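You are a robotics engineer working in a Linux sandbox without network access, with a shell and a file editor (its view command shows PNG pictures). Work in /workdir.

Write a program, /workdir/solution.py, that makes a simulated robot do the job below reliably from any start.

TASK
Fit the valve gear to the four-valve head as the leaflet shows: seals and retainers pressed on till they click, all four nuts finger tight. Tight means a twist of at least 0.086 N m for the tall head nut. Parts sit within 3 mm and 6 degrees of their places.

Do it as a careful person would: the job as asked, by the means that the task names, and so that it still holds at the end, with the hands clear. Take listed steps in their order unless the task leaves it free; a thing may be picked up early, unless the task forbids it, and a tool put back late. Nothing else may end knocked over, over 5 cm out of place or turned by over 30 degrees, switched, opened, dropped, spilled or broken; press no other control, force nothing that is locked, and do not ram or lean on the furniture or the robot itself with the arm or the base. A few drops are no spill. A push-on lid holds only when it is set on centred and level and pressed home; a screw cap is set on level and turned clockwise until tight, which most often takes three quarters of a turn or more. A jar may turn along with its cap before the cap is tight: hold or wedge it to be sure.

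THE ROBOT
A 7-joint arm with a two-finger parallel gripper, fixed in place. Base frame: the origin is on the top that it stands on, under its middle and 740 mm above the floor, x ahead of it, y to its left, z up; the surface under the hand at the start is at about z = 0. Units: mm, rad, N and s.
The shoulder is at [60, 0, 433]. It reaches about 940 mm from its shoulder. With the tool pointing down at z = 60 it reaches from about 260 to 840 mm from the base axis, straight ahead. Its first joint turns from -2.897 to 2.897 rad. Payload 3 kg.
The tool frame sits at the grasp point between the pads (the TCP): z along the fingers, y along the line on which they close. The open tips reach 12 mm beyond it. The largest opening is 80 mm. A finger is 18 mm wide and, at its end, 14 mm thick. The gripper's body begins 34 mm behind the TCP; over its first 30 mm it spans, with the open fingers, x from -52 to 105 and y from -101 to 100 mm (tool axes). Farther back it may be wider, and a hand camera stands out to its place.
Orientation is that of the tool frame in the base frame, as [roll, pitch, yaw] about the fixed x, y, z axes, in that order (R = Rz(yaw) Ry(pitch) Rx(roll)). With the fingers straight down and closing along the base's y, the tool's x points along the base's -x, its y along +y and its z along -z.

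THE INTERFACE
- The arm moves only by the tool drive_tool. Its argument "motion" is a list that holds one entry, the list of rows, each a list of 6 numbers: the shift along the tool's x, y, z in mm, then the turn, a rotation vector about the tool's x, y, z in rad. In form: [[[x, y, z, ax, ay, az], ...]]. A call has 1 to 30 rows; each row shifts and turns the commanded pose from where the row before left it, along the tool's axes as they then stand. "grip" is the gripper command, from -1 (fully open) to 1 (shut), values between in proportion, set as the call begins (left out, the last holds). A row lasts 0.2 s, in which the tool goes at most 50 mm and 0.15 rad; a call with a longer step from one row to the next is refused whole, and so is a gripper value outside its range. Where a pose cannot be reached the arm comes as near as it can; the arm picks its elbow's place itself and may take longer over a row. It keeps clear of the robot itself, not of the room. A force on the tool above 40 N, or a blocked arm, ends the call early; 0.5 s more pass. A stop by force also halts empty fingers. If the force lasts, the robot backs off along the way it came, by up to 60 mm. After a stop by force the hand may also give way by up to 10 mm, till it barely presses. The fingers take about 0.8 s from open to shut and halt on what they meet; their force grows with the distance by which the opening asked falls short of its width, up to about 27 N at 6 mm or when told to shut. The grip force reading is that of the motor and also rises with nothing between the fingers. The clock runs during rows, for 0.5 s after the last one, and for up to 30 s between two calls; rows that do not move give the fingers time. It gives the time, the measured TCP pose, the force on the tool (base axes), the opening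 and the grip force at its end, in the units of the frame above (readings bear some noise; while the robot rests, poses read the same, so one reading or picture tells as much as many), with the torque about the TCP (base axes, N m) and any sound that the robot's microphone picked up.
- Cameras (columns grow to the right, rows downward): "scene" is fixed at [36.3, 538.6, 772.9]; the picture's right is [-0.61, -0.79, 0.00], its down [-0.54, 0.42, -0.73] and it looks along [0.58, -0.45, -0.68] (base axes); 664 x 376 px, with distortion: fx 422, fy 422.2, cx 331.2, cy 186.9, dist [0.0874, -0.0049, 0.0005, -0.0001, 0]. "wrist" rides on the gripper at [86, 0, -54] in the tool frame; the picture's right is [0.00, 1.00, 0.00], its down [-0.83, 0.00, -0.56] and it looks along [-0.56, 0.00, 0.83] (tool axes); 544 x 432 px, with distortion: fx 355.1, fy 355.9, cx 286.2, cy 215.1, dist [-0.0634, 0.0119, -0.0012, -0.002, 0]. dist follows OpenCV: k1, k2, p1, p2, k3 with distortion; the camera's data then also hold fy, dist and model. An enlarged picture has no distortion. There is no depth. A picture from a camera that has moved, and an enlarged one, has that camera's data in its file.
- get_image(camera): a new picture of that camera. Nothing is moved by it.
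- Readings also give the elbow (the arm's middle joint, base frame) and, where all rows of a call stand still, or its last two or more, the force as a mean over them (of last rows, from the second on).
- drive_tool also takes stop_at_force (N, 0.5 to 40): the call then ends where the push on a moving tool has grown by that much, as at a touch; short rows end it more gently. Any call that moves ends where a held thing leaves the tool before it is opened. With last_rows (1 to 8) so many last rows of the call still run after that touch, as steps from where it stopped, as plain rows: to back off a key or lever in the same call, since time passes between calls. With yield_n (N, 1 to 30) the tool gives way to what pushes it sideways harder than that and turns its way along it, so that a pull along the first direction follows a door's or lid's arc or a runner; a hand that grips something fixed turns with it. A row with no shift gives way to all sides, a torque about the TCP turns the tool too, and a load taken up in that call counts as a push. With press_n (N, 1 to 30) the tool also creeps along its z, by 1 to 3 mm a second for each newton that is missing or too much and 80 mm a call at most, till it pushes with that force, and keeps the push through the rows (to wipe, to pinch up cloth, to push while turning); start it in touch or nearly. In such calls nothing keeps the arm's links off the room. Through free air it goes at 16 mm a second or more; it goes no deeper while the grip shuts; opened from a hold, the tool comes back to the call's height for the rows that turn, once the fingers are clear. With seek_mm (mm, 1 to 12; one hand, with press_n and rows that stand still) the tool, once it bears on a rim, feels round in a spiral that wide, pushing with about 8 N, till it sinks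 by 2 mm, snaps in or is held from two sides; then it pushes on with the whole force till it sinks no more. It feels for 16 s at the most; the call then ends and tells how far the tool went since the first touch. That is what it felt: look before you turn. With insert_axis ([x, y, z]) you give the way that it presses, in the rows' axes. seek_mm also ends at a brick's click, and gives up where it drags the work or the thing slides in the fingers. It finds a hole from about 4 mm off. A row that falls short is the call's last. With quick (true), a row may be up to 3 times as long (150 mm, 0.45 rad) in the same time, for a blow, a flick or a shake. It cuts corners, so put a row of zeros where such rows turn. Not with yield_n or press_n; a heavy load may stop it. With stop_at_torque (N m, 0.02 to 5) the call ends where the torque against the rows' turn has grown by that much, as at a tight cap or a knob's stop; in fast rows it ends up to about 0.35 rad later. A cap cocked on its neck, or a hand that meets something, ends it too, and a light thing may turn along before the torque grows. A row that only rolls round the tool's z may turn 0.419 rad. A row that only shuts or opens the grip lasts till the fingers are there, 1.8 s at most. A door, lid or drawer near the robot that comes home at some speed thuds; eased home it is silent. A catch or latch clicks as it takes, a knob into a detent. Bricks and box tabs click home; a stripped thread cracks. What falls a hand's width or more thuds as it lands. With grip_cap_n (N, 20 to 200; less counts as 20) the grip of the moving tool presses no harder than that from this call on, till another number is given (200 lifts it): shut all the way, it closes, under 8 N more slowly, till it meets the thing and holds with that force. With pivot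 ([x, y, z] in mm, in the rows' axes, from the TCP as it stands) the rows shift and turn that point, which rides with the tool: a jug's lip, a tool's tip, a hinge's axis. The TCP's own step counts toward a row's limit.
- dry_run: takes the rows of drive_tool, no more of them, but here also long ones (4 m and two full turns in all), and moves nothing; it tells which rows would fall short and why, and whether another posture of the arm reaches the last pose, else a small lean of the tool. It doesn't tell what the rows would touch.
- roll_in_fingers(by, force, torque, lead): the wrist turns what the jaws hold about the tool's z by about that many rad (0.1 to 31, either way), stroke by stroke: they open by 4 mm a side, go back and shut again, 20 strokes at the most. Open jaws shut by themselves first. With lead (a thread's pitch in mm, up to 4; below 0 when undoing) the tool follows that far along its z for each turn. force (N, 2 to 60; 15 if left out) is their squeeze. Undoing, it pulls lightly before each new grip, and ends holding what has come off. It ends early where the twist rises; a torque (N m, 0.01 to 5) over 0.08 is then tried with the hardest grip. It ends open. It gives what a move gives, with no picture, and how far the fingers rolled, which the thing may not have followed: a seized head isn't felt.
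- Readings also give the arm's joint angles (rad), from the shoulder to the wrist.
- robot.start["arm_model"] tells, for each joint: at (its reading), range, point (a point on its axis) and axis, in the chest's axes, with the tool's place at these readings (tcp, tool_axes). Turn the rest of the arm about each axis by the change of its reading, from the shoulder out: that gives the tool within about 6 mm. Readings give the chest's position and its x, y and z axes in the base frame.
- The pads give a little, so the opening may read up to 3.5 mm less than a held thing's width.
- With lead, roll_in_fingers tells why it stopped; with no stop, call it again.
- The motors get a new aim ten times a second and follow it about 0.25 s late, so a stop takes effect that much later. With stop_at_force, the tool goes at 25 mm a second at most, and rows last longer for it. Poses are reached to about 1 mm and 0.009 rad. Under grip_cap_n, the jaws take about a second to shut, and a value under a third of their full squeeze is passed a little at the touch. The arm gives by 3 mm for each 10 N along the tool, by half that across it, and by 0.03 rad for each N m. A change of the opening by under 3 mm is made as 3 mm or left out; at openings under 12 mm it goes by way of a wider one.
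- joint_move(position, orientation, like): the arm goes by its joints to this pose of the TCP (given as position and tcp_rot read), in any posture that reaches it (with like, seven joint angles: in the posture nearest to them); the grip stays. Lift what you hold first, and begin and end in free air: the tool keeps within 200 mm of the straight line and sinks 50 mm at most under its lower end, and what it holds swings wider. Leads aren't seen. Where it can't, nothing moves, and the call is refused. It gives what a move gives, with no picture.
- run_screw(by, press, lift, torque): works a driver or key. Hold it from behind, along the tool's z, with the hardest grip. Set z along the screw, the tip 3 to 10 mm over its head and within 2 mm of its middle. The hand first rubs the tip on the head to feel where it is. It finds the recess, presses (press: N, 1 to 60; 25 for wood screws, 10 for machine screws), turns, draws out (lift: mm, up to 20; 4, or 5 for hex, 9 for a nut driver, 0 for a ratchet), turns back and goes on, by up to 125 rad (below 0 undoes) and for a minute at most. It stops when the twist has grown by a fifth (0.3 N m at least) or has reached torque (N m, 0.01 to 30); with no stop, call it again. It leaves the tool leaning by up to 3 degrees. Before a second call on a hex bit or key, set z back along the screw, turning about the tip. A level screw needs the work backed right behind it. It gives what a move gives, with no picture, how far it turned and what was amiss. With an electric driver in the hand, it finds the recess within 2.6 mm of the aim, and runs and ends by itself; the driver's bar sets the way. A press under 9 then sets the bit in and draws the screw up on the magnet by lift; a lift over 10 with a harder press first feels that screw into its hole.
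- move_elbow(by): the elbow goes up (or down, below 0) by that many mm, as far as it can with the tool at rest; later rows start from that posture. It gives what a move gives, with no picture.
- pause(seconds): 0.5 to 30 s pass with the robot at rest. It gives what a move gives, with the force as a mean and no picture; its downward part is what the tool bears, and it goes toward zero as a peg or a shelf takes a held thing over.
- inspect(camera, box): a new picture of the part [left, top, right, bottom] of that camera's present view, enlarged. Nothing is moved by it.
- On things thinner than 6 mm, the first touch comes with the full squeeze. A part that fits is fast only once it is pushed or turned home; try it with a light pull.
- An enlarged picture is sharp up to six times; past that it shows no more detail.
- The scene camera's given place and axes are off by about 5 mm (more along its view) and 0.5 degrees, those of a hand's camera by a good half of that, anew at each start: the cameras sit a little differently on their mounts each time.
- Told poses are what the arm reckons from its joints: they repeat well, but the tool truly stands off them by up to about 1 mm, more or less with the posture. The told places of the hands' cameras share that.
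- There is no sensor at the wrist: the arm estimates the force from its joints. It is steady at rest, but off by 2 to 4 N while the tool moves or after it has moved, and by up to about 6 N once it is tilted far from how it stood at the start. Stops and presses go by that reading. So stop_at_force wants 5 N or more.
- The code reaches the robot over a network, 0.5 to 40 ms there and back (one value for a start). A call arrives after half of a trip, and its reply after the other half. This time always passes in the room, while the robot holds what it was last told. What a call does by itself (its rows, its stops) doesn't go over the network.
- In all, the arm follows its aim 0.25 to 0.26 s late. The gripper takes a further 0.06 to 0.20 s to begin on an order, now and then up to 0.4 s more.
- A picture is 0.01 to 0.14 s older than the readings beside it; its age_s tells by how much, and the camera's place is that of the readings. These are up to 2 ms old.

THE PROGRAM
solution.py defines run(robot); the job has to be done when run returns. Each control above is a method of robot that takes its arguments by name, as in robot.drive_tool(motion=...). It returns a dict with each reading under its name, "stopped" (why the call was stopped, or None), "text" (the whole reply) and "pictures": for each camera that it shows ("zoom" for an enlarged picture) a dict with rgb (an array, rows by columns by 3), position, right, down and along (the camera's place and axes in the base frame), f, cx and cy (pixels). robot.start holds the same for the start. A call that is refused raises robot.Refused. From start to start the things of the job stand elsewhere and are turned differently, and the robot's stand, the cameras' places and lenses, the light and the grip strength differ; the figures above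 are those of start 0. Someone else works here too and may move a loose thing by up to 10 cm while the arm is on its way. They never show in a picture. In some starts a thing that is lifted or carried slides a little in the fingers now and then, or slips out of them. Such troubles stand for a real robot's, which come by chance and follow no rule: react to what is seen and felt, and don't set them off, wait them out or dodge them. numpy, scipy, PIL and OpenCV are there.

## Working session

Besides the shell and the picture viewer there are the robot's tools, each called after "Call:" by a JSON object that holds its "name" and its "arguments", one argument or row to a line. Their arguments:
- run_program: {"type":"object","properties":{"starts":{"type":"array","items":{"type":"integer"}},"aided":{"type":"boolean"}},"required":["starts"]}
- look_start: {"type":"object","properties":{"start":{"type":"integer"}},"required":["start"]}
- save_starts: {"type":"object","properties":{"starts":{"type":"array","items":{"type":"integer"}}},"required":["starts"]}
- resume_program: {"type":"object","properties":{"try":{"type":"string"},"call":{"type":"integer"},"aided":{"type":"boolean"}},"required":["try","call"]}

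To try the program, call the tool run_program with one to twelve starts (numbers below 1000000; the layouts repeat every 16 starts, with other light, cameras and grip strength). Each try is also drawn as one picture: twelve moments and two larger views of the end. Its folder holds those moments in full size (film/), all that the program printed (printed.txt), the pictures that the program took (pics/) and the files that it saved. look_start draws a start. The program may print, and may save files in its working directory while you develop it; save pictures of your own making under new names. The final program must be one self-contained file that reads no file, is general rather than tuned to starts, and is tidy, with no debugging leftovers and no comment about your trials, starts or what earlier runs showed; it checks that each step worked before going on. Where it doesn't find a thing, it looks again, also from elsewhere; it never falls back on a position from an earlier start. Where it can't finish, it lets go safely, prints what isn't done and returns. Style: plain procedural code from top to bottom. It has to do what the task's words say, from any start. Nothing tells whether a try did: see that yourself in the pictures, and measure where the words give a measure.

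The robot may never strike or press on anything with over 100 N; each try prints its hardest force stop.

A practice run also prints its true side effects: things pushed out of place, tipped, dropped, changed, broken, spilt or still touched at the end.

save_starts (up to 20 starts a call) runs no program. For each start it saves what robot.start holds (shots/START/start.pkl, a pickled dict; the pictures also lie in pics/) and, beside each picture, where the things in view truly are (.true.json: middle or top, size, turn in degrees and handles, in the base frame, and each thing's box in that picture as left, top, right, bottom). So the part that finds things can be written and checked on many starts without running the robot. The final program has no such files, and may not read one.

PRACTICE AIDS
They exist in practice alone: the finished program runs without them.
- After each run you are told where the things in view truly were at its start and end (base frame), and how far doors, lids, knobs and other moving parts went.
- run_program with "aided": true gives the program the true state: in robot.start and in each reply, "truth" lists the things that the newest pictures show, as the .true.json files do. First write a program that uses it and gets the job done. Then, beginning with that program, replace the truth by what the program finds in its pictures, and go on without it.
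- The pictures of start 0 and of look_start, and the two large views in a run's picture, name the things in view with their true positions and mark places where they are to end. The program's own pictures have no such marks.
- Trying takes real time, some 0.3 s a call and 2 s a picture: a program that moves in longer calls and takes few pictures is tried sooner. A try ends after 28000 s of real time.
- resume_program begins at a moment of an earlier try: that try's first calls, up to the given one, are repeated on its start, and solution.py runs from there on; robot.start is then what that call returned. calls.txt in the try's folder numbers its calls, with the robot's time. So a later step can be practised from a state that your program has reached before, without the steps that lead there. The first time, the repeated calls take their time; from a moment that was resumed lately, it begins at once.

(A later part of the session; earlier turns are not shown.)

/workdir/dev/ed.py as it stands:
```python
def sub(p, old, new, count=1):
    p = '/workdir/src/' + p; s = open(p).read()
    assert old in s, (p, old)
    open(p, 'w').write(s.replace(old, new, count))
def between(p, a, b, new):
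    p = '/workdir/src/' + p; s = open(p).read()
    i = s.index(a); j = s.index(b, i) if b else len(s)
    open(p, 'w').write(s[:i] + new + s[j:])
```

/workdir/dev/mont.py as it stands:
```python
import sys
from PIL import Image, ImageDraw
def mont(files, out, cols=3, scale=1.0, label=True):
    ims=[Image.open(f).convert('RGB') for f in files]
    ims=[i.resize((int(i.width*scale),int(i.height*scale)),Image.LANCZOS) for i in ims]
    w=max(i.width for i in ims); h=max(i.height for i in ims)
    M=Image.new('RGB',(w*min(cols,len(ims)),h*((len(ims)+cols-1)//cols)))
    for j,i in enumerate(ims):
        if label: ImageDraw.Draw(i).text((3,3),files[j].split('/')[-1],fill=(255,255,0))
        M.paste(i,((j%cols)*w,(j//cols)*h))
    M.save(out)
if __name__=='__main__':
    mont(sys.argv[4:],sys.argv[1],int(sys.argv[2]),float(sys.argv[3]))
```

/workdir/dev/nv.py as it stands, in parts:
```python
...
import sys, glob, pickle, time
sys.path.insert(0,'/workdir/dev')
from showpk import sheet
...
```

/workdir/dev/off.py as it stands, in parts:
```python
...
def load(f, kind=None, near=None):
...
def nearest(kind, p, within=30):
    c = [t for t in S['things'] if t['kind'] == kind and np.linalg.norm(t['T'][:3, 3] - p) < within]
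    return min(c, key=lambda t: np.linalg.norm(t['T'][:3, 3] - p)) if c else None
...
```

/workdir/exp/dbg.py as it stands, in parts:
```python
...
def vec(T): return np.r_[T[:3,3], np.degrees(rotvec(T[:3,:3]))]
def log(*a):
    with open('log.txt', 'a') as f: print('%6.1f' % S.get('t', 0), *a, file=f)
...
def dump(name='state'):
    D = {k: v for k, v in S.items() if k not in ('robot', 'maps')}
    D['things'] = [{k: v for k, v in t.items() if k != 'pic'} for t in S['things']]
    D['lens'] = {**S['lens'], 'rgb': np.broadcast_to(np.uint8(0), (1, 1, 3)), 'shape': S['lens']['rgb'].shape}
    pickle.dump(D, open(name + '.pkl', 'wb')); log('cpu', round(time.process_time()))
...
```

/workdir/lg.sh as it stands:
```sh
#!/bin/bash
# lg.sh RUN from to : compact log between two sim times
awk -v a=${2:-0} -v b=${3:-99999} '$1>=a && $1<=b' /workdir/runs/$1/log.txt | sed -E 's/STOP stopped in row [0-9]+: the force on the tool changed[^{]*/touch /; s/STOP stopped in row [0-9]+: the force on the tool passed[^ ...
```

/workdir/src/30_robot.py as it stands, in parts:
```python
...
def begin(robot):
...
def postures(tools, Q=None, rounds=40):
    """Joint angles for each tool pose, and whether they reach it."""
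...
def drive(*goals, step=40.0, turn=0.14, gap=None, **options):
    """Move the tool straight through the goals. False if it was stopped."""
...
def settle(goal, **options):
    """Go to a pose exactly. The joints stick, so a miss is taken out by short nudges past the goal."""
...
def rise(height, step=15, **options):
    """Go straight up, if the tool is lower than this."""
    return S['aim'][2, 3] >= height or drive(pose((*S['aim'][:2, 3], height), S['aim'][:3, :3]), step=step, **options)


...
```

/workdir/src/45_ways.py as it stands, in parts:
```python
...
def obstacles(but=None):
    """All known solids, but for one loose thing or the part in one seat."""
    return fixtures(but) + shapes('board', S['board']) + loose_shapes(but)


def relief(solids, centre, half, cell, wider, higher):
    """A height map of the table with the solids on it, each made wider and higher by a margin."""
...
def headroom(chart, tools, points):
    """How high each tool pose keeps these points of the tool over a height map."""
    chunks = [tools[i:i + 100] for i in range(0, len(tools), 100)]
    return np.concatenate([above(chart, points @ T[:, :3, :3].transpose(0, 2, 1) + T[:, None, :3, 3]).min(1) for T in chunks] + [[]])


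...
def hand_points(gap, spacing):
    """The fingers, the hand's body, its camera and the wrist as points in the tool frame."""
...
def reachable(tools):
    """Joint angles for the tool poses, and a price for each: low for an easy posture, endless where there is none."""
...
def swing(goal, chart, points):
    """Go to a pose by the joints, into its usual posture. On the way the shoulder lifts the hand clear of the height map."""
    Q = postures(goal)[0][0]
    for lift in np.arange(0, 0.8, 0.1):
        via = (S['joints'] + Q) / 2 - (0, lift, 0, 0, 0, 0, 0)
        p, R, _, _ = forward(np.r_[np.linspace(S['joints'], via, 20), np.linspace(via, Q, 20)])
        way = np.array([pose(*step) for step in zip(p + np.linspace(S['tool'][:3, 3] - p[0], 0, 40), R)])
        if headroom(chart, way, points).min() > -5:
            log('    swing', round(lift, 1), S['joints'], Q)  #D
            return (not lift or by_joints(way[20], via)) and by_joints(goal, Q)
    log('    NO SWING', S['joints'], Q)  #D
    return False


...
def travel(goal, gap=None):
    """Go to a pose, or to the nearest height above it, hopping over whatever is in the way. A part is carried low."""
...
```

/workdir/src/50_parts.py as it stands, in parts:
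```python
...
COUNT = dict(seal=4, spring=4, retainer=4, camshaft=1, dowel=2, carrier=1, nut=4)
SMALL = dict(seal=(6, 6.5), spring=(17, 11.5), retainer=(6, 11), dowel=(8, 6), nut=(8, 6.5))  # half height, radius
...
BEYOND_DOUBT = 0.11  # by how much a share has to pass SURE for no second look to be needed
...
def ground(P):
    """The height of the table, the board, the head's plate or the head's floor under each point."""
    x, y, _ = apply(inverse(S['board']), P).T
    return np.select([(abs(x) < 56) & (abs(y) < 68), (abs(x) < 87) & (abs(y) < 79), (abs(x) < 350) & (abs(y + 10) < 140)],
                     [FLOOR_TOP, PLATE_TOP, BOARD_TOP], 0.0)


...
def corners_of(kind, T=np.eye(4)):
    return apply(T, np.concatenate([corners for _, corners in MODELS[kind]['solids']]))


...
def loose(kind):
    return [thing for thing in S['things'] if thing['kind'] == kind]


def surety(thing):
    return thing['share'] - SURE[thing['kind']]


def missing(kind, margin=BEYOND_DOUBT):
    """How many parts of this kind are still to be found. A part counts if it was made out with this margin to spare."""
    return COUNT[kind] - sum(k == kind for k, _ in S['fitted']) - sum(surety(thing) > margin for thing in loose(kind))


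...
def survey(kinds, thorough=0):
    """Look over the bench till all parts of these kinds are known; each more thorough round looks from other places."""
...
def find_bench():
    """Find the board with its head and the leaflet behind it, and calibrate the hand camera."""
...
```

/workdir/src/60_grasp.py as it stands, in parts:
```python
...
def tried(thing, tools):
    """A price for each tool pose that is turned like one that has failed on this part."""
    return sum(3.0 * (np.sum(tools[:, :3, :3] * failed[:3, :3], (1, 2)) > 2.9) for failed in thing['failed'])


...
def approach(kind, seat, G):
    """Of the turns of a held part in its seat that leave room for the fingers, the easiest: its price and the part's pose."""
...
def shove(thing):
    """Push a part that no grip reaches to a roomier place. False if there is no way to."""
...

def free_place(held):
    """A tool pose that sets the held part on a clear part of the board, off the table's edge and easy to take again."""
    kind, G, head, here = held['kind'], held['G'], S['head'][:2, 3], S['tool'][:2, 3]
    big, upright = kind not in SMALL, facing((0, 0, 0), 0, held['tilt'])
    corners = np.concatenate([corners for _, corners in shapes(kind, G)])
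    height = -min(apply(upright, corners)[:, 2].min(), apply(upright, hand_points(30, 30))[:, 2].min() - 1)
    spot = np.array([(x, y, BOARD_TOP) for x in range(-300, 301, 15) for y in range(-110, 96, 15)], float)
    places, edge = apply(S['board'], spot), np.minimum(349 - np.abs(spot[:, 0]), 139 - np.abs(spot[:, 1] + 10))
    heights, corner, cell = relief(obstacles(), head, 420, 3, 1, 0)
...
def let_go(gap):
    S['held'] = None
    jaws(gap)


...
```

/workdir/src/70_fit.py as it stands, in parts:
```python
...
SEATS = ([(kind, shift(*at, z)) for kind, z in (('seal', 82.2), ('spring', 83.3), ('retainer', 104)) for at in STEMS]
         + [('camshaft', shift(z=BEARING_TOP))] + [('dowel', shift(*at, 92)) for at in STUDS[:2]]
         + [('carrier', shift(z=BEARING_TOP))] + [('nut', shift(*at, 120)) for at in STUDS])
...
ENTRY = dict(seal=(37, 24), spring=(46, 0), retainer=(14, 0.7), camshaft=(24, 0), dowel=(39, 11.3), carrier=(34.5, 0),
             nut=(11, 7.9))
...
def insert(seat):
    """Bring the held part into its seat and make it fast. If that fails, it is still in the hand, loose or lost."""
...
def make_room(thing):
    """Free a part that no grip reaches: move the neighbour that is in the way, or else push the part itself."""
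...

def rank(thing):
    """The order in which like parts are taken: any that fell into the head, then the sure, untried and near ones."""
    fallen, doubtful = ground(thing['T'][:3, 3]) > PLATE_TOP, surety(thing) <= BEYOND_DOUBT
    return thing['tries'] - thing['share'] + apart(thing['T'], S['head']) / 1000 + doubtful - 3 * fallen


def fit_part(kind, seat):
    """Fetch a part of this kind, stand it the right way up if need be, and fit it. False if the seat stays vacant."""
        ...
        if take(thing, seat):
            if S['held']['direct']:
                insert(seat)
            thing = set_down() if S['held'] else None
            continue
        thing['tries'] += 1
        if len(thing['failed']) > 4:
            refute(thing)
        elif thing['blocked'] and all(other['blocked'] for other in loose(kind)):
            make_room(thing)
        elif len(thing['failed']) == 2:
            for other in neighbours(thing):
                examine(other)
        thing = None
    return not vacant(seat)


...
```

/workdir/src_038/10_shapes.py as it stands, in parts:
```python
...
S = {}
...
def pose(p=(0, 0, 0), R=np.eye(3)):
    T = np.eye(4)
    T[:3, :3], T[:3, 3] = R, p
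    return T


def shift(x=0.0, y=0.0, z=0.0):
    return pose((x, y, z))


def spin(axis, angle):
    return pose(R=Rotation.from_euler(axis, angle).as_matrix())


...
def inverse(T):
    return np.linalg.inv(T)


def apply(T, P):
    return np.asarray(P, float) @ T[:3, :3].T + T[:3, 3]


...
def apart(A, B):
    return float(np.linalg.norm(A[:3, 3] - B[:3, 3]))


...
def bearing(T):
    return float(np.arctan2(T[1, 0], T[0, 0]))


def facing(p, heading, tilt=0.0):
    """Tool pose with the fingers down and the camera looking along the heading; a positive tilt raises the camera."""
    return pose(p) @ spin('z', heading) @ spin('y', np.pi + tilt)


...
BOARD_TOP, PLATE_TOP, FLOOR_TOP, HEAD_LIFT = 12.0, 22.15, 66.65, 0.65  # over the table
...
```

```bash
cd /workdir; cat > dev/drops.py <<'E'
import sys, glob, re
for f in sorted(glob.glob('/workdir/runs/%s_start*/log.txt' % sys.argv[1])):
    L = open(f).read().splitlines(); print(f.split('/')[-2])
    for i, l in enumerate(L):
        if 'LET FALL' in l or 'SLIP' in l:
            j = next((k for k in range(i, len(L)) if 'STILL' in L[k] or '=====' in L[k]), len(L) - 1)
            part = L[i:j]
            c = lambda w: sum(w in x for x in part)
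            seen = [x.split()[2] for x in part if '  seen' in x][:3]
            ex = next((re.sub(' +', ' ', x[7:])[8:62] for x in part if 'examine' in x), '')
            print('  ', re.sub(' +', ' ', l)[:72], '| %ds' % (float(L[j].split()[0]) - float(l.split()[0])), 'seen', *seen, 'blk', c('BLOCKED'), 'tf', c('TAKE FAILED'), 'af', c('AIM FAILED'), 'if', c('INSERT FAILED'), '|', ex)
E
python3 dev/drops.py 043
```

```text
043_start66
    175.5 LET FALL seal [0.75 3.13] [ 33.75 -11.87] | 129s seen 0.07 blk 0 tf 0 af 0 if 0 |  seal 62 0.8 [497.06 217.47 73.15] [-0.33 0.2 0. ] 90
    371.1 LET FALL spring [-67.78 38.33] [-34.78 23.33] | 88s seen 0.17 0.08 blk 0 tf 1 af 0 if 0 |  spring 48 0.98 [811.33 372.1 17. ] [0.69 0.45 0. ] 0
    714.5 LET FALL retainer [ 1.11 -1.74] [ 34.11 -16.74] | 132s seen 0.29 blk 0 tf 0 af 0 if 0 |  retainer 118 0.9 [496.2 250.64 72.65] [-0.52 -0.38 0.
   1034.4 LET FALL camshaft [12.94 5.95] [12.94 5.95] | 171s seen 0.26 0.76 blk 1 tf 0 af 0 if 0 |  camshaft 146 0.67 [541.28 217.65 95.64] [ 0.31 6.55 -
   1238.6 LET FALL dowel [-66.3 -67.11] [-43.3 -23.11] | 165s seen 0.21 blk 0 tf 0 af 0 if 0 |  dowel 24 0.6 [658.62 305. 18. ] [0.87 0.9 0. ] 90
   1492.3 LET FALL carrier [ 2.27 -3.37] [ 2.27 -3.37] | 74s seen blk 0 tf 0 af 0 if 0 |  carrier 323 0.72 [538.4 213.71 121.86] [-3.22 2.74 22
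   1637.5 LET FALL nut [ 0.53 -0.87] [23.53 43.13] | 178s seen 0.88 0.86 0.85 blk 0 tf 0 af 0 if 0 | 
043_start68
    191.5 LET FALL seal [ 0.27 -1.13] [ 33.27 -16.13] | 252s seen 0.17 blk 0 tf 2 af 0 if 0 |  seal 22 0.63 [ 292.1 -403.3 72.65] [-0.24 0.25 0. ] 1
    508.5 LET FALL spring [-12.62 39.55] [20.38 24.55] | 124s seen 0.13 blk 0 tf 0 af 0 if 0 |  spring 41 0.6 [ 241.41 -436.43 78.15] [-0.41 2.21 0. 
    788.0 LET FALL retainer [-37.8 49.98] [-4.8 34.98] | 147s seen 0.31 blk 4 tf 0 af 0 if 0 |  retainer 85 0.88 [ 233.85 -432.48 76.19] [-0.95 -0.18
   2080.7 LET FALL camshaft [-4.77 16.32] [-4.77 16.32] | 225s seen 0.26 0.78 0.72 blk 0 tf 0 af 0 if 0 |  camshaft -61 0.33 [ 251.91 -439.8 120.79] [-8.22 -0.4
   2332.5 LET FALL dowel [ 1.56 -1.02] [24.56 42.98] | 15s seen 0.84 blk 0 tf 0 af 0 if 0 | 
   2470.3 LET FALL carrier [-0.92 1.43] [-0.92 1.43] | 10s seen 0.68 blk 0 tf 0 af 0 if 0 | 
   2576.3 LET FALL nut [-39.35 -83.62] [-16.35 -39.62] | 254s seen 0.22 0.19 0.88 blk 0 tf 0 af 0 if 0 |  nut 50 0.78 [ 364.09 -512.73 18.5 ] [-0.14 -0.63 0. ]
043_start73
    175.5 LET FALL seal [-0.14 -0.14] [ 32.86 -15.14] | 243s seen 0.22 blk 0 tf 1 af 1 if 0 |  seal 20 0.62 [493.76 -82.94 72.65] [-0.25 -0.79 0. ] 
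    492.8 LET FALL spring [1.06 1.77] [ 34.06 -13.23] | 12s seen 0.74 blk 0 tf 0 af 0 if 0 | 
    698.3 LET FALL retainer [-51.55 39.95] [-18.55 24.95] | 92s seen 0.29 0.26 blk 4 tf 0 af 0 if 0 |  retainer 55 0.85 [ 486.18 -110.15 77.65] [0.5 0.67 0.
   1794.3 LET FALL camshaft [-27.96 40.78] [-27.96 40.78] | 523s seen blk 0 tf 0 af 0 if 0 |  camshaft -84 0.3 [ 494.03 -106.2 129.76] [-1.32 20.28
   2396.6 LET FALL dowel [ 20.62 -61.22] [ 43.62 -17.22] | 89s seen blk 0 tf 0 af 0 if 0 |  dowel 37 0.73 [331.02 68.52 18. ] [-0.15 -0.4 0. ] 90
   4617.4 LET FALL carrier [ 44.12 -43.28] [ 44.12 -43.28] | 420s seen blk 0 tf 0 af 0 if 0 |  carrier -149 0.27 [ 479.22 -138.33 102.51] [-16.13 -1
   5094.0 LET FALL nut [ -5.24 -71.26] [ 17.76 -27.26] | 475s seen 0.24 0.16 0.88 blk 6 tf 4 af 0 if 0 |  nut 62 0.85 [352.27 106.59 18.5 ] [-0.02 -0.21 0. ] 9
043_start77
    149.2 LET FALL seal [-50.87 -3.31] [-17.87 -18.31] | 84s seen 0.11 0.07 blk 4 tf 0 af 0 if 0 |  seal 95 0.87 [508.67 226.56 72.65] [ 0.52 -0.13 0. ] 
    309.7 LET FALL spring [1.13 0.7 ] [ 34.13 -14.3 ] | 10s seen 0.69 blk 0 tf 0 af 0 if 0 | 
    627.1 LET FALL retainer [-37.27 20.67] [-4.27 5.67] | 100s seen 0.29 0.28 0.27 blk 0 tf 0 af 0 if 0 |  retainer 89 0.9 [491.92 204.99 72.65] [-0.29 0.94 0. 
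    902.6 LET FALL camshaft [-0.03 -0.5 ] [-0.03 -0.5 ] | 28s seen 0.68 0.68 0.69 blk 0 tf 0 af 0 if 0 | 
    960.6 LET FALL dowel [ 1.62 -0.25] [24.62 43.75] | 14s seen 0.79 blk 0 tf 0 af 0 if 0 | 
   1188.4 LET FALL carrier [-1.02 1.09] [-1.02 1.09] | 68s seen blk 0 tf 0 af 0 if 0 |  carrier 193 0.61 [491.03 210.26 89.72] [ 0.78 1.92 -9
   1350.9 LET FALL nut [-51.97 -59.81] [-28.97 -15.81] | 904s seen 0.18 0.83 0.83 blk 0 tf 0 af 0 if 0 |  nut 64 0.89 [195.56 214.94 18.5 ] [ 0.35 -0.33 -0. ] 
043_start79
    145.8 SLIP since 8.6 at [ -5.27 -2.09 138.45] | 86s seen 0.09 0.12 0.08 blk 0 tf 0 af 0 if 0 |  seal 95 0.87 [493.27 268.52 72.65] [ 0.24 0.22 -0. ] 
    316.2 LET FALL spring [-1.29 0.75] [ 31.71 -14.25] | 11s seen 0.8 blk 0 tf 0 af 0 if 0 | 
    648.1 LET FALL retainer [-2.21 56.34] [30.79 41.34] | 130s seen blk 0 tf 0 af 0 if 0 |  retainer 99 0.85 [446.83 223.98 76.16] [-0.83 0.23 -0
    964.6 LET FALL camshaft [-0.41 -0.51] [-0.41 -0.51] | 25s seen 0.73 0.71 0.7 blk 0 tf 0 af 0 if 0 | 
   1013.9 LET FALL dowel [ 0.22 -0.9 ] [23.22 43.1 ] | 12s seen 0.88 blk 0 tf 0 af 0 if 0 | 
   1176.0 LET FALL carrier [-37.78 -33.12] [-37.78 -33.12] | 460s seen blk 0 tf 0 af 0 if 0 |  carrier -103 0.32 [496.45 263.12 101.66] [7.35 3.31 2
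   1733.3 LET FALL nut [ 1.33 -0.3 ] [24.33 43.7 ] | 187s seen 0.86 0.87 0.86 blk 0 tf 0 af 0 if 0 | 
043_start92
    182.1 LET FALL seal [-46.08 25.15] [-13.08 10.15] | 160s seen 0.08 0.08 blk 0 tf 2 af 0 if 0 |  seal 101 0.9 [ 461.86 -178.26 72.65] [ 0.31 -0.44 0. 
    438.5 LET FALL spring [-8.29 39.04] [24.71 24.04] | 111s seen 0.12 blk 0 tf 0 af 0 if 0 |  spring 44 0.83 [ 478.79 -169.05 78.15] [-0.21 -0.08 -
    767.6 LET FALL retainer [-10.94 38.45] [22.06 23.45] | 118s seen 0.28 blk 4 tf 0 af 0 if 0 |  retainer 85 0.85 [ 476.96 -161.33 76.19] [-0.07 -0.27
   2049.4 LET FALL camshaft [0.2 0.16] [0.2 0.16] | 33s seen 0.77 0.76 0.73 blk 0 tf 0 af 0 if 0 | 
   2116.8 LET FALL dowel [-1.82 -0.1 ] [21.18 43.9 ] | 22s seen 0.91 blk 0 tf 0 af 0 if 0 | 
   2252.5 LET FALL carrier [ 14.42 -25.35] [ 14.42 -25.35] | 408s seen 0.23 blk 0 tf 0 af 0 if 0 |  carrier -75 0.0 [ 453.45 -176.59 72.52] [ -7.27 -14.3
   2729.5 LET FALL nut [1. 1.26] [24. 45.26] | 275s seen 0.29 0.89 0.89 blk 0 tf 0 af 0 if 0 |  nut 67 0.89 [ 655.85 -257.61 20. ] [ 0.24 -0.21 0. ] 
```

```bash
cd /workdir; python3 dev/mont.py /tmp/m.png 3 0.8 runs/043_start68/d*after_9.jpg runs/043_start73/d*after_9.jpg runs/043_start92/d*after_9.jpg runs/043_start77/d*after_1.jpg runs/043_start77/d*after_16.jpg runs/043_start73/d*after_16.jpg runs/043_start92/d*after_15.jpg $(ls runs/043_start79/d1[2-3]*wide.jpg | head -1) $(ls runs/043_start73/d46*wide.jpg | head -1)
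```

```text
(no output)
```

View /tmp/m.png

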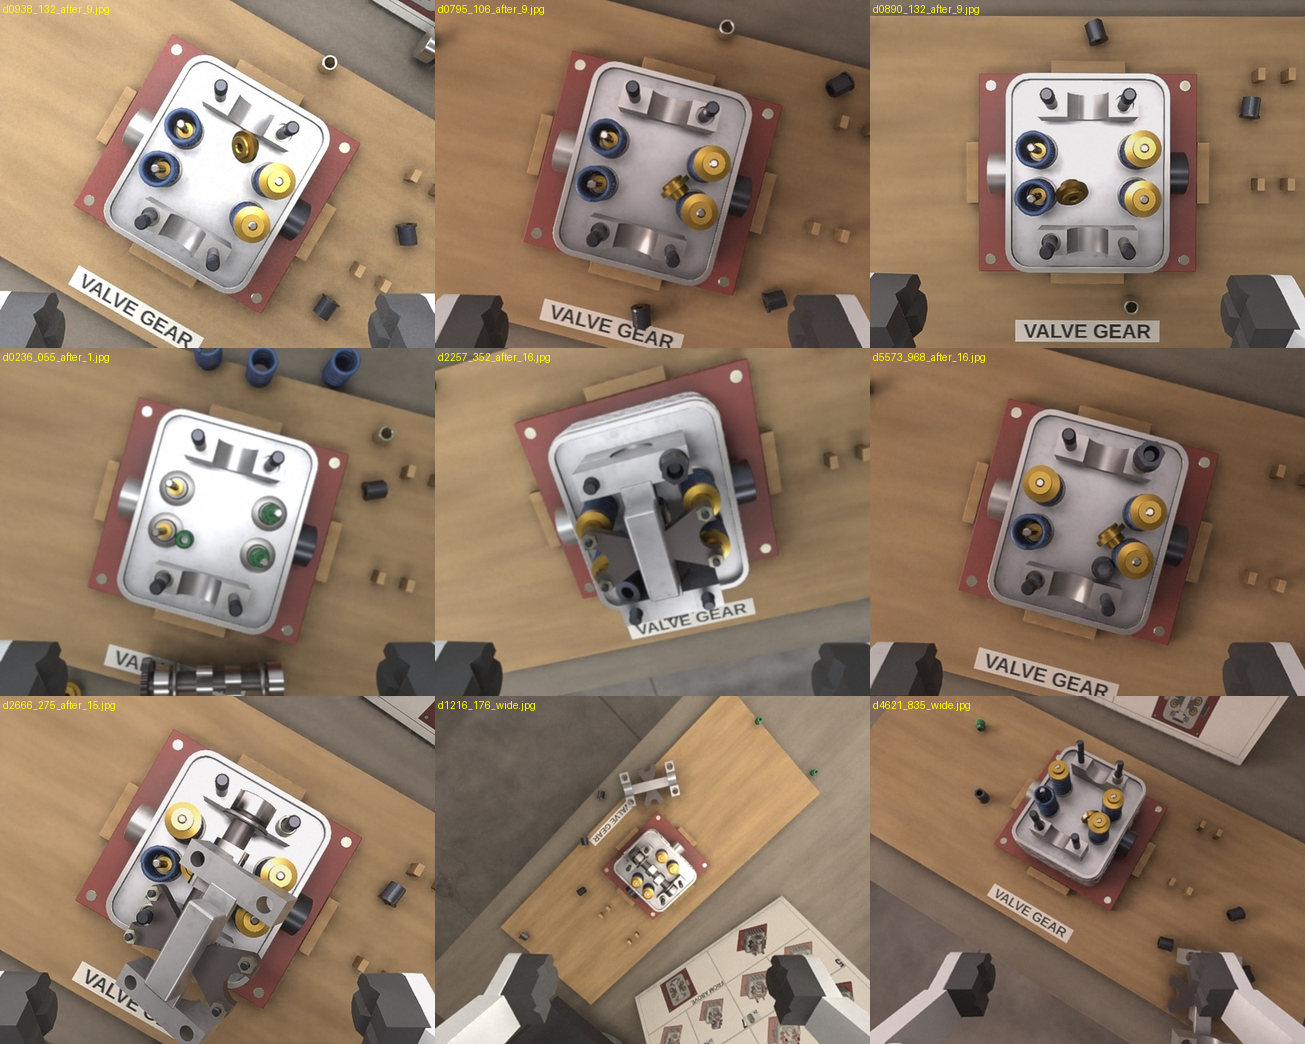

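```bash
cd /workdir
for s in 68 73 92; do echo "-- $s"; grep -E 'shove|MAKE' runs/043_start$s/log.txt | sed -E 's/ +/ /g' | cut -c1-150 | awk '{k=$2 $3; c[k]++; if (c[k]<=2) print} END{for (k in c) print k, c[k]}' | head -8; done; ./lg.sh 043_start68 191 445 150 | grep -vE 'spot|head|inhand' | head -50; grep -n -A12 '^def facing' src/10_shapes.py
```

```text
-- 68
 985.4 MAKE ROOM
 985.4 shove False
1074.1 MAKE ROOM
1074.1 shove False
shoveFalse 25
MAKEROOM 25
-- 73
 918.4 MAKE ROOM
 918.4 shove False
 992.6 MAKE ROOM
 992.6 shove False
shoveFalse 26
MAKEROOM 26
-- 92
 932.7 MAKE ROOM
 932.7 shove (array([-10.61, -10.61, 0. ]), array([ 520.94, -116.91, 83.12, -68.38, -162.05, 27.5 ]))
 978.1 MAKE ROOM
 978.1 shove (array([-10.61, -10.61, 0. ]), array([ 520.68, -117.44, 83.1 , -68.38, -162.05, 27.5 ]))
1066.2 shove (array([ -7.5 , -12.99, 0. ]), array([ 514.57, -94.64, 83.4 , -44.96, -167.81, 25.36]))
1111.4 shove (array([ -7.5 , -12.99, 0. ]), array([ 525.59, -172.51, 83.66, -141.77, -83.73, -12.59]))
1742.5 shove False
1797.8 shove False
 191.5 LET FALL seal [ 0.27 -1.13] [ 33.27 -16.13]
 192.7 FALLEN IN? [ 33. -15. 82.2]
 194.0 seen 0.17 [ 0.17 0.04 2.42 -0. 0.01 0.48]
 194.0 SEEK seal [ 276.13 -406.99 139.8 ] 1 1
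 209.0 examine seal 22 0.63 [ 292.1 -403.3 72.65] [-0.24 0.25 0. ] 180
 209.0 plan 20.16 width 10 tool z [ 0.34 0. -0.94] G [-3. 0. 16.] set 50
 223.0 strayed True
 223.0 swing 0.0 [-1.8 0.48 0.67 2.55 0.46 0.08 -1.66] [-1.27 0.39 0.24 2.48 1.08 0.24 -2.11]
 224.5 hover 0.62 [-0.1 -0.2 -0. ] 180
 233.4 ! p [ 284. -403.9 98.6] F [-0.6 0.4 0.7] gap 18.1 touch 
 235.1 miss [ -4.36 -0.42 -11.12 -0.1 -0.11 -0.03]
 235.1 TAKE FAILED
 241.7 examine seal 22 0.64 [ 292.05 -403.51 72.65] [ 0.05 -0.01 0. ] 180
 241.7 plan 21.26 width 10 tool z [-0.09 -0.49 -0.87] G [-3. 0. 16.] set 50
 258.1 strayed True
 258.1 NO SWING [-0.09 0.68 -0.71 2.66 0.15 -0.31 0.97] [-2.44 1.32 1.24 2.55 -2.22 1.36 2. ]
 258.1 hover 0.67 [-0.13 -0.39 0. ] 180
 263.1 ! p [ 293.3 -392.5 97.3] F [0.5 2. 1.1] gap 17.6 touch 
 264.6 miss [ -5.39 -0.55 -11.08 0.05 -0.19 0.15]
 264.6 TAKE FAILED
 270.5 examine nut 56 0.83 [ 309.26 -308.19 18.5 ] [-0.25 -0.48 0. ] 90
 274.5 examine spring 47 0.95 [ 394.74 -411.78 29. ] [-0.37 -0.04 -0. ] 0
 283.4 examine dowel 3 0.48 [ 173.68 -417.59 23. ] [ 0.53 -1.82 -0. ] 91
 289.8 examine seal 22 0.63 [ 291.73 -403.56 72.65] [-0.19 0.34 -0. ] 180
 289.8 plan 21.85 width 10 tool z [ 0.17 -0. -0.98] G [ 6. 0. 17.] set 10
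 301.2 hover 0.69 [-0.02 0.18 0. ] 180
 309.3 miss [ 0.28 0.18 -0.2 -0.04 0.31 -0.26]
 310.4 gap 8.5 of 10
 311.8 place [210.35 -65.61 17.35 -23.38 178.48 -0. ]
 319.5 ! p [ 332.4 -236.6 33.6] F [-0.4 1.1 0.3] gap 7.5 touch 
 327.3 examine seal 22 0.64 [ 327.42 -231.79 18. ] [ 1.06 -1.19 0.4 ] 180
 327.3 plan 9.91 width 13.0 tool z [-0.55 0.54 -0.64] G [-4. 0. 9.] set -32
 332.2 hover 0.61 [ 0.16 -0.21 -0. ] 180
 338.0 miss [ 0.4 0.01 -0.07 0.13 0.13 -0.03]
 339.6 gap 7.7 of 13.0
 340.9 place [ 255.38 -95.56 20.26 -122.88 -0.02 103.19]
 348.1 ! p [ 358.6 -176.1 27.3] F [-0.3 1.6 -0.1] gap 7.7 touch 
 359.8 examine seal 57 0.76 [ 360.45 -183.71 18.5 ] [ 4.1 0.64 -3.46] 90
 359.8 plan 6.3 width 13.0 tool z [ 0.11 0.41 -0.91] G [ 0. -0. 9.] set 50
 370.4 hover 0.85 [-0.16 -0.61 0. ] 90
 374.6 ! p [ 357.9 -187.3 27.2] F [-2.3 1.5 0.2] gap 21.2 touch 
 376.9 miss [-0.51 1.62 -0.35 0.27 0.19 -0.05]
 377.8 gap 7.7 of 13.0
 379.2 place [ 180.4 -110.64 20.23 -4.32 16.08 89.44]
 394.1 examine seal 93 0.86 [ 373.18 -261.41 18. ] [ 1.96 -1.42 -3.24] 0
 394.1 plan 0.0 width 13 tool z [-0. 0. -1.] G [-0. -0. 8.5] direct
 404.6 hover 0.85 [-0.22 0.39 0. ] 0
 414.1 miss [-0.21 0.15 0.5 -0.03 0. -0.27]
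 415.1 gap 7.7 of 13
 427.9 ! p [ 274.9 -406.8 124.9] F [-0.7 1.6 0. ] gap 7.5 touch 
65:def facing(p, heading, tilt=0.0):
66-    """Tool pose with the fingers down and the camera looking along the heading; a positive tilt raises the camera."""
67-    return pose(p) @ spin('z', heading) @ spin('y', np.pi + tilt)
68-
69-
70-# ---------------------------------------------------------------- edge models
71-
72-def loft(lo, hi, rims=(1, 1), sides=True, T=np.eye(4)):
73-    """A convex solid between two like polygons: its edges (ends, face normals, sharpness), face planes and corners."""
74-    lo, hi = apply(T, lo), apply(T, hi)
75-    mid = (lo.mean(0) + hi.mean(0)) / 2
76-    lo2, hi2 = np.roll(lo, -1, 0), np.roll(hi, -1, 0)
77-    side = unit(np.cross(hi2 - lo, hi - lo2))
```

```bash
cd /workdir; cat > /tmp/e.py <<'E'
import sys; sys.path.insert(0, '/workdir/dev')
from ed import *
sub('45_ways.py', '''    Q = postures(goal)[0][0]
    for lift in np.arange(0, 0.8, 0.1):''', '''    (Q,), (price,) = reachable(goal)
    for lift in np.arange(0, 0.8, 0.1) if price < 6 else ():''')
sub('60_grasp.py', '''def free_place(held):''', '''def drag(thing):
    """Draw a part that is hemmed in between the valves to the head's middle, with the shut fingers pressed on top of it."""
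    corners, hand = corners_of(thing['kind'], thing['T']), hand_points(0, 2.5)
    x, y, _ = apply(inverse(S['head']), thing['T'][:3, 3])
    if abs(x) > 36 or abs(y) > 38 or np.hypot(x, y) < 3:
        return False
    top = corners[corners[:, 2] > corners[:, 2].max() - 1].mean(0)
    track = [S['head'] @ shift(-x * min(k, 1), -y * max(k - 1, 0)) @ inverse(S['head']) for k in np.linspace(0, 2, 9)]
    offsets = np.array([(a, b, -12) for a in (-8, -4, 0, 4, 8) for b in range(-12, 13, 4)])
    turns = [facing(top, h, t) @ spin('x', lean) for h in bearing(S['head']) + np.radians(range(0, 360, 15))
             for t in (-0.3, 0, 0.3) for lean in (-0.15, 0, 0.15)]
    tools = np.array([R @ pose(offset) for R in turns for offset in offsets])
    price = np.repeat(reachable(turns)[1], len(offsets)) + np.tile(np.hypot(offsets[:, 0] / 3, offsets[:, 1] / 8), len(turns))
    price += tried(thing, tools) + 10 * (1 + tools[:, 2, 2])
    for margin, fine in ((0.7, np.inf), (2.5, 1.5)):
        chart = relief(obstacles(thing), top, 260, 1, margin, 2.5)
        for U in track:
            i = np.flatnonzero(np.isfinite(price))
            price[i[headroom(chart, U @ tools[i], hand) < 0]] += fine
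            fine = min(fine, 3)
    tool = tools[price.argmin()]
    log('  drag', round(price.min(), 1), round(x), round(y), vec(inverse(S['head']) @ tool), inverse(tool) @ (*top, 1))  #D
    if not np.isfinite(price.min()):
        return False
    thing['failed'].append(tool)
    if travel(shift(z=15) @ tool, 1) and settle(shift(z=10) @ tool, step=5, stop_at_force=8):
        drive(shift(z=-3) @ tool, step=2, stop_at_force=6)
        start = shift(z=S['tool'][2, 3] - tool[2, 3] - 1.5) @ tool
        log('    on top', (S['tool'] - tool)[:3, 3], round(S['force'], 1))  #D
        drive(start) and drive(*[U @ start for U in track[1:]], step=3, stop_at_force=12)
        log('    dragged', apply(inverse(S['head']), S['tool'][:3, 3] - tool[:3, 3] + thing['T'][:3, 3]), round(S['force'], 1))  #D
        thing['T'] = pose((S['tool'] - tool)[:3, 3] * (0.7, 0.7, 0)) @ thing['T']
        rise(S['aim'][2, 3] + 35, 5)
    return True


def free_place(held):''')
sub('70_fit.py', '''def rank(thing):
    """The order in which like parts are taken: any that fell into the head, then the sure, untried and near ones."""
    fallen, doubtful = ground(thing['T'][:3, 3]) > PLATE_TOP, surety(thing) <= BEYOND_DOUBT
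    return thing['tries'] - thing['share'] + apart(thing['T'], S['head']) / 1000 + doubtful - 3 * fallen
''', '''def in_head(thing):
    return ground(thing['T'][:3, 3]) > PLATE_TOP


def rank(thing):
    """The order in which like parts are taken: any that fell into the head, then the sure, untried and near ones."""
    doubtful = surety(thing) <= BEYOND_DOUBT
    return thing['tries'] - thing['share'] + apart(thing['T'], S['head']) / 1000 + doubtful - 8 * in_head(thing)
''')
sub('70_fit.py', '''        elif thing['blocked'] and all(other['blocked'] for other in loose(kind)):
            make_room(thing)
''', '''        elif in_head(thing) and (thing['blocked'] or len(thing['failed']) > 1):
            if kind in SMALL and (drag(thing) or shove(thing)):
                thing['failed'] = thing['failed'][-2:]
        elif thing['blocked'] and all(other['blocked'] for other in loose(kind)):
            make_room(thing)
''')
E
python3 /tmp/e.py; ./mk.sh debug; cat > dev/t_drag.py <<'E'
from off import *
import time
P.log = lambda *a: print(*a)
P.travel = lambda *a: False
for run, kind, t in (('043_start68', 'retainer', 900), ('043_start73', 'retainer', 750), ('043_start92', 'retainer', 850), ('043_start77', 'seal', 185)):
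    f = [f for f in sorted(glob.glob('/workdir/runs/%s/d*_ex_%s*.pkl' % (run, kind))) if int(f.split('/')[-1][1:5]) < t]
    for f in f[::-1]:
        pic, poses = load(f)
        if poses[0][2, 3] > 60: break
    th = nearest(kind, poses[0][:3, 3]); th.update(T=poses[0], failed=[])
    t0 = time.time(); print(f[-40:], drag(th), round(time.time() - t0, 1))
E
cd dev; python3 t_drag.py
```

```text
2013 solution.py
  drag 4.6 8 26 [  2.56  16.66  97.65  -0.   180.    -0.  ] [-8. 12. 12.  1.]
043_start68/d0818_122_ex_retainer_84.pkl True 2.1
  drag 2.7 18 -6 [   8.88   -9.48   99.73 -180.     -0.      0.  ] [ 8. -4. 12.  1.]
043_start73/d0737_100_ex_retainer_82.pkl True 3.2
  drag 1.3 -11 -12 [  -8.69   -7.65   97.58 -178.46  -23.49   -0.  ] [-4.  0. 12.  1.]
043_start92/d0796_124_ex_retainer_83.pkl True 4.1
  drag 31.6 -18 -18 [ -6.46 -10.85  87.64 149.33 -86.22  -6.48] [ 0. 12. 12.  1.]
uns/043_start77/d0182_049_ex_seal_82.pkl True 1.7
```

```bash
cd /workdir; cat > /tmp/e.py <<'E'
import sys; sys.path.insert(0, '/workdir/dev')
from ed import *
between('60_grasp.py', '''def drag(thing):''', '''def free_place(held):''', '''def drag(thing):
    """Draw a part that is hemmed in between the valves to the head's middle, with the shut fingers pressed on top of it."""
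    corners, hand = corners_of(thing['kind'], thing['T']), hand_points(0, 2.5)
    x, y, _ = apply(inverse(S['head']), thing['T'][:3, 3])
    top = corners[corners[:, 2] > corners[:, 2].max() - 1].mean(0)
    track = [S['head'] @ shift(-x * min(k, 1), -y * max(k - 1, 0)) @ inverse(S['head']) for k in np.linspace(0, 2, 9)]
    offsets = np.array([(a, b, -12) for a in (-8, -4, 0, 4, 8) for b in range(-12, 13, 4)])
    turns = [facing(top, h, t) @ spin('x', lean) for h in bearing(S['head']) + np.radians(range(0, 360, 15))
             for t in (-0.3, 0, 0.3) for lean in (-0.15, 0, 0.15)]
    tools = np.array([R @ pose(offset) for R in turns for offset in offsets])
    price = (reachable(turns)[1][:, None] + np.hypot(offsets[:, 0] / 3, offsets[:, 1] / 8)).ravel()
    price += tried(thing, tools) + 10 * (1 + tools[:, 2, 2])
    tight, roomy = (relief(obstacles(thing), top, 260, 1, margin, 0.5) for margin in (0.7, 2.5))
    clear = (headroom(tight, tools, hand) > 0) & np.isfinite(price)
    if abs(x) > 36 or abs(y) > 38 or np.hypot(x, y) < 3 or not clear.any():
        return False
    tools, price = tools[clear], price[clear]
    count = np.cumprod([headroom(tight, U @ tools, hand) > 0 for U in track], 0).sum(0)
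    best = np.argmin(price - count + 2 * (headroom(roomy, tools, hand) < 0))
    tool = tools[best]
    log('  drag', round(price[best], 1), count[best], round(x), round(y), vec(inverse(S['head']) @ tool), inverse(tool) @ (*top, 1))  #D
    thing['failed'].append(tool)
    if travel(shift(z=15) @ tool, 1) and settle(shift(z=10) @ tool, step=5, stop_at_force=8):
        drive(shift(z=-3) @ tool, step=2, stop_at_force=6)
        start = shift(z=S['tool'][2, 3] - tool[2, 3] - 1.5) @ tool
        log('    on top', (S['tool'] - tool)[:3, 3], round(S['force'], 1))  #D
        drive(start)
        drive(*[U @ start for U in track[:count[best]]], step=3, stop_at_force=12)
        log('    dragged', apply(inverse(S['head']), S['tool'][:3, 3] - tool[:3, 3] + thing['T'][:3, 3]), round(S['force'], 1))  #D
        thing['T'] = pose((S['tool'] - tool)[:3, 3] * (0.7, 0.7, 0)) @ thing['T']
    rise(S['aim'][2, 3] + 35, 5)
    return True


''')
E
python3 /tmp/e.py; cat > exp/drag.py <<'E'

_insert = insert
_count = {}
def insert(seat):
    held = S['held']; kind = held['kind']
    index = [s is seat for _, s in SEATS].index(True)
    if index in (1, 3, 9, 10, 11) and _count.get(index, 0) < 1:
        _count[index] = _count.get(index, 0) + 1
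        rng = np.random.default_rng(int(abs(S['head'][0, 3]) * 1000) + index + 100 * _count[index])
        off = rng.uniform(-1, 1, 2) * (24, 32) - seat[:2, 3]
        turned = approach(kind, seat, held['G'])[1]
        if travel(shift(z=ENTRY[kind][0] + 20) @ S['head'] @ shift(*off) @ turned @ inverse(held['G'])):
            log('LET FALL', kind, off, off + seat[:2, 3])
            S['lost'][kind] = (S['tool'] @ held['G'])[:3, 3]
            let_go(45)
        return
    return _insert(seat)

def run(robot):
    begin(robot)
    find_bench()
    survey(['seal', 'spring', 'retainer', 'camshaft', 'carrier'])
    dump('survey'); log('missing', {k: missing(k) for k in COUNT if missing(k)})
    for i, (kind, seat) in enumerate(SEATS[:12]):
        log('=====', kind, seat[:3, 3])
        if not fit_part(kind, seat):
            print('failed', kind, S['jammed']); S['jammed'] = False
            S['things'] = [t for t in S['things'] if not in_head(t)]
        log('STILL', {k: (missing(k), missing(k, 0)) for k in COUNT if missing(k)})
    print(S['doubts'], S['t'])
E
./mk.sh drag; cd dev; python3 t_drag.py 2>&1 | grep -v Error | head
```

```text
2041 solution.py
  drag 3.1 9 8 26 [  2.56  16.66  97.65  -0.   180.    -0.  ] [-8. 12. 12.  1.]
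Traceback (most recent call last):
  File "/workdir/dev/t_drag.py", line 11, in <module>
    t0 = time.time(); print(f[-40:], drag(th), round(time.time() - t0, 1))
                                     ~~~~^^^^
  File "/workdir/solution.py", line 1496, in drag
    rise(S['aim'][2, 3] + 35, 5)
    ~~~~^^^^^^^^^^^^^^^^^^^^^^^^
  File "/workdir/solution.py", line 536, in rise
    return S['aim'][2, 3] >= height or drive(pose((*S['aim'][:2, 3], height), S['aim'][:3, :3]), step=step, **options)
```

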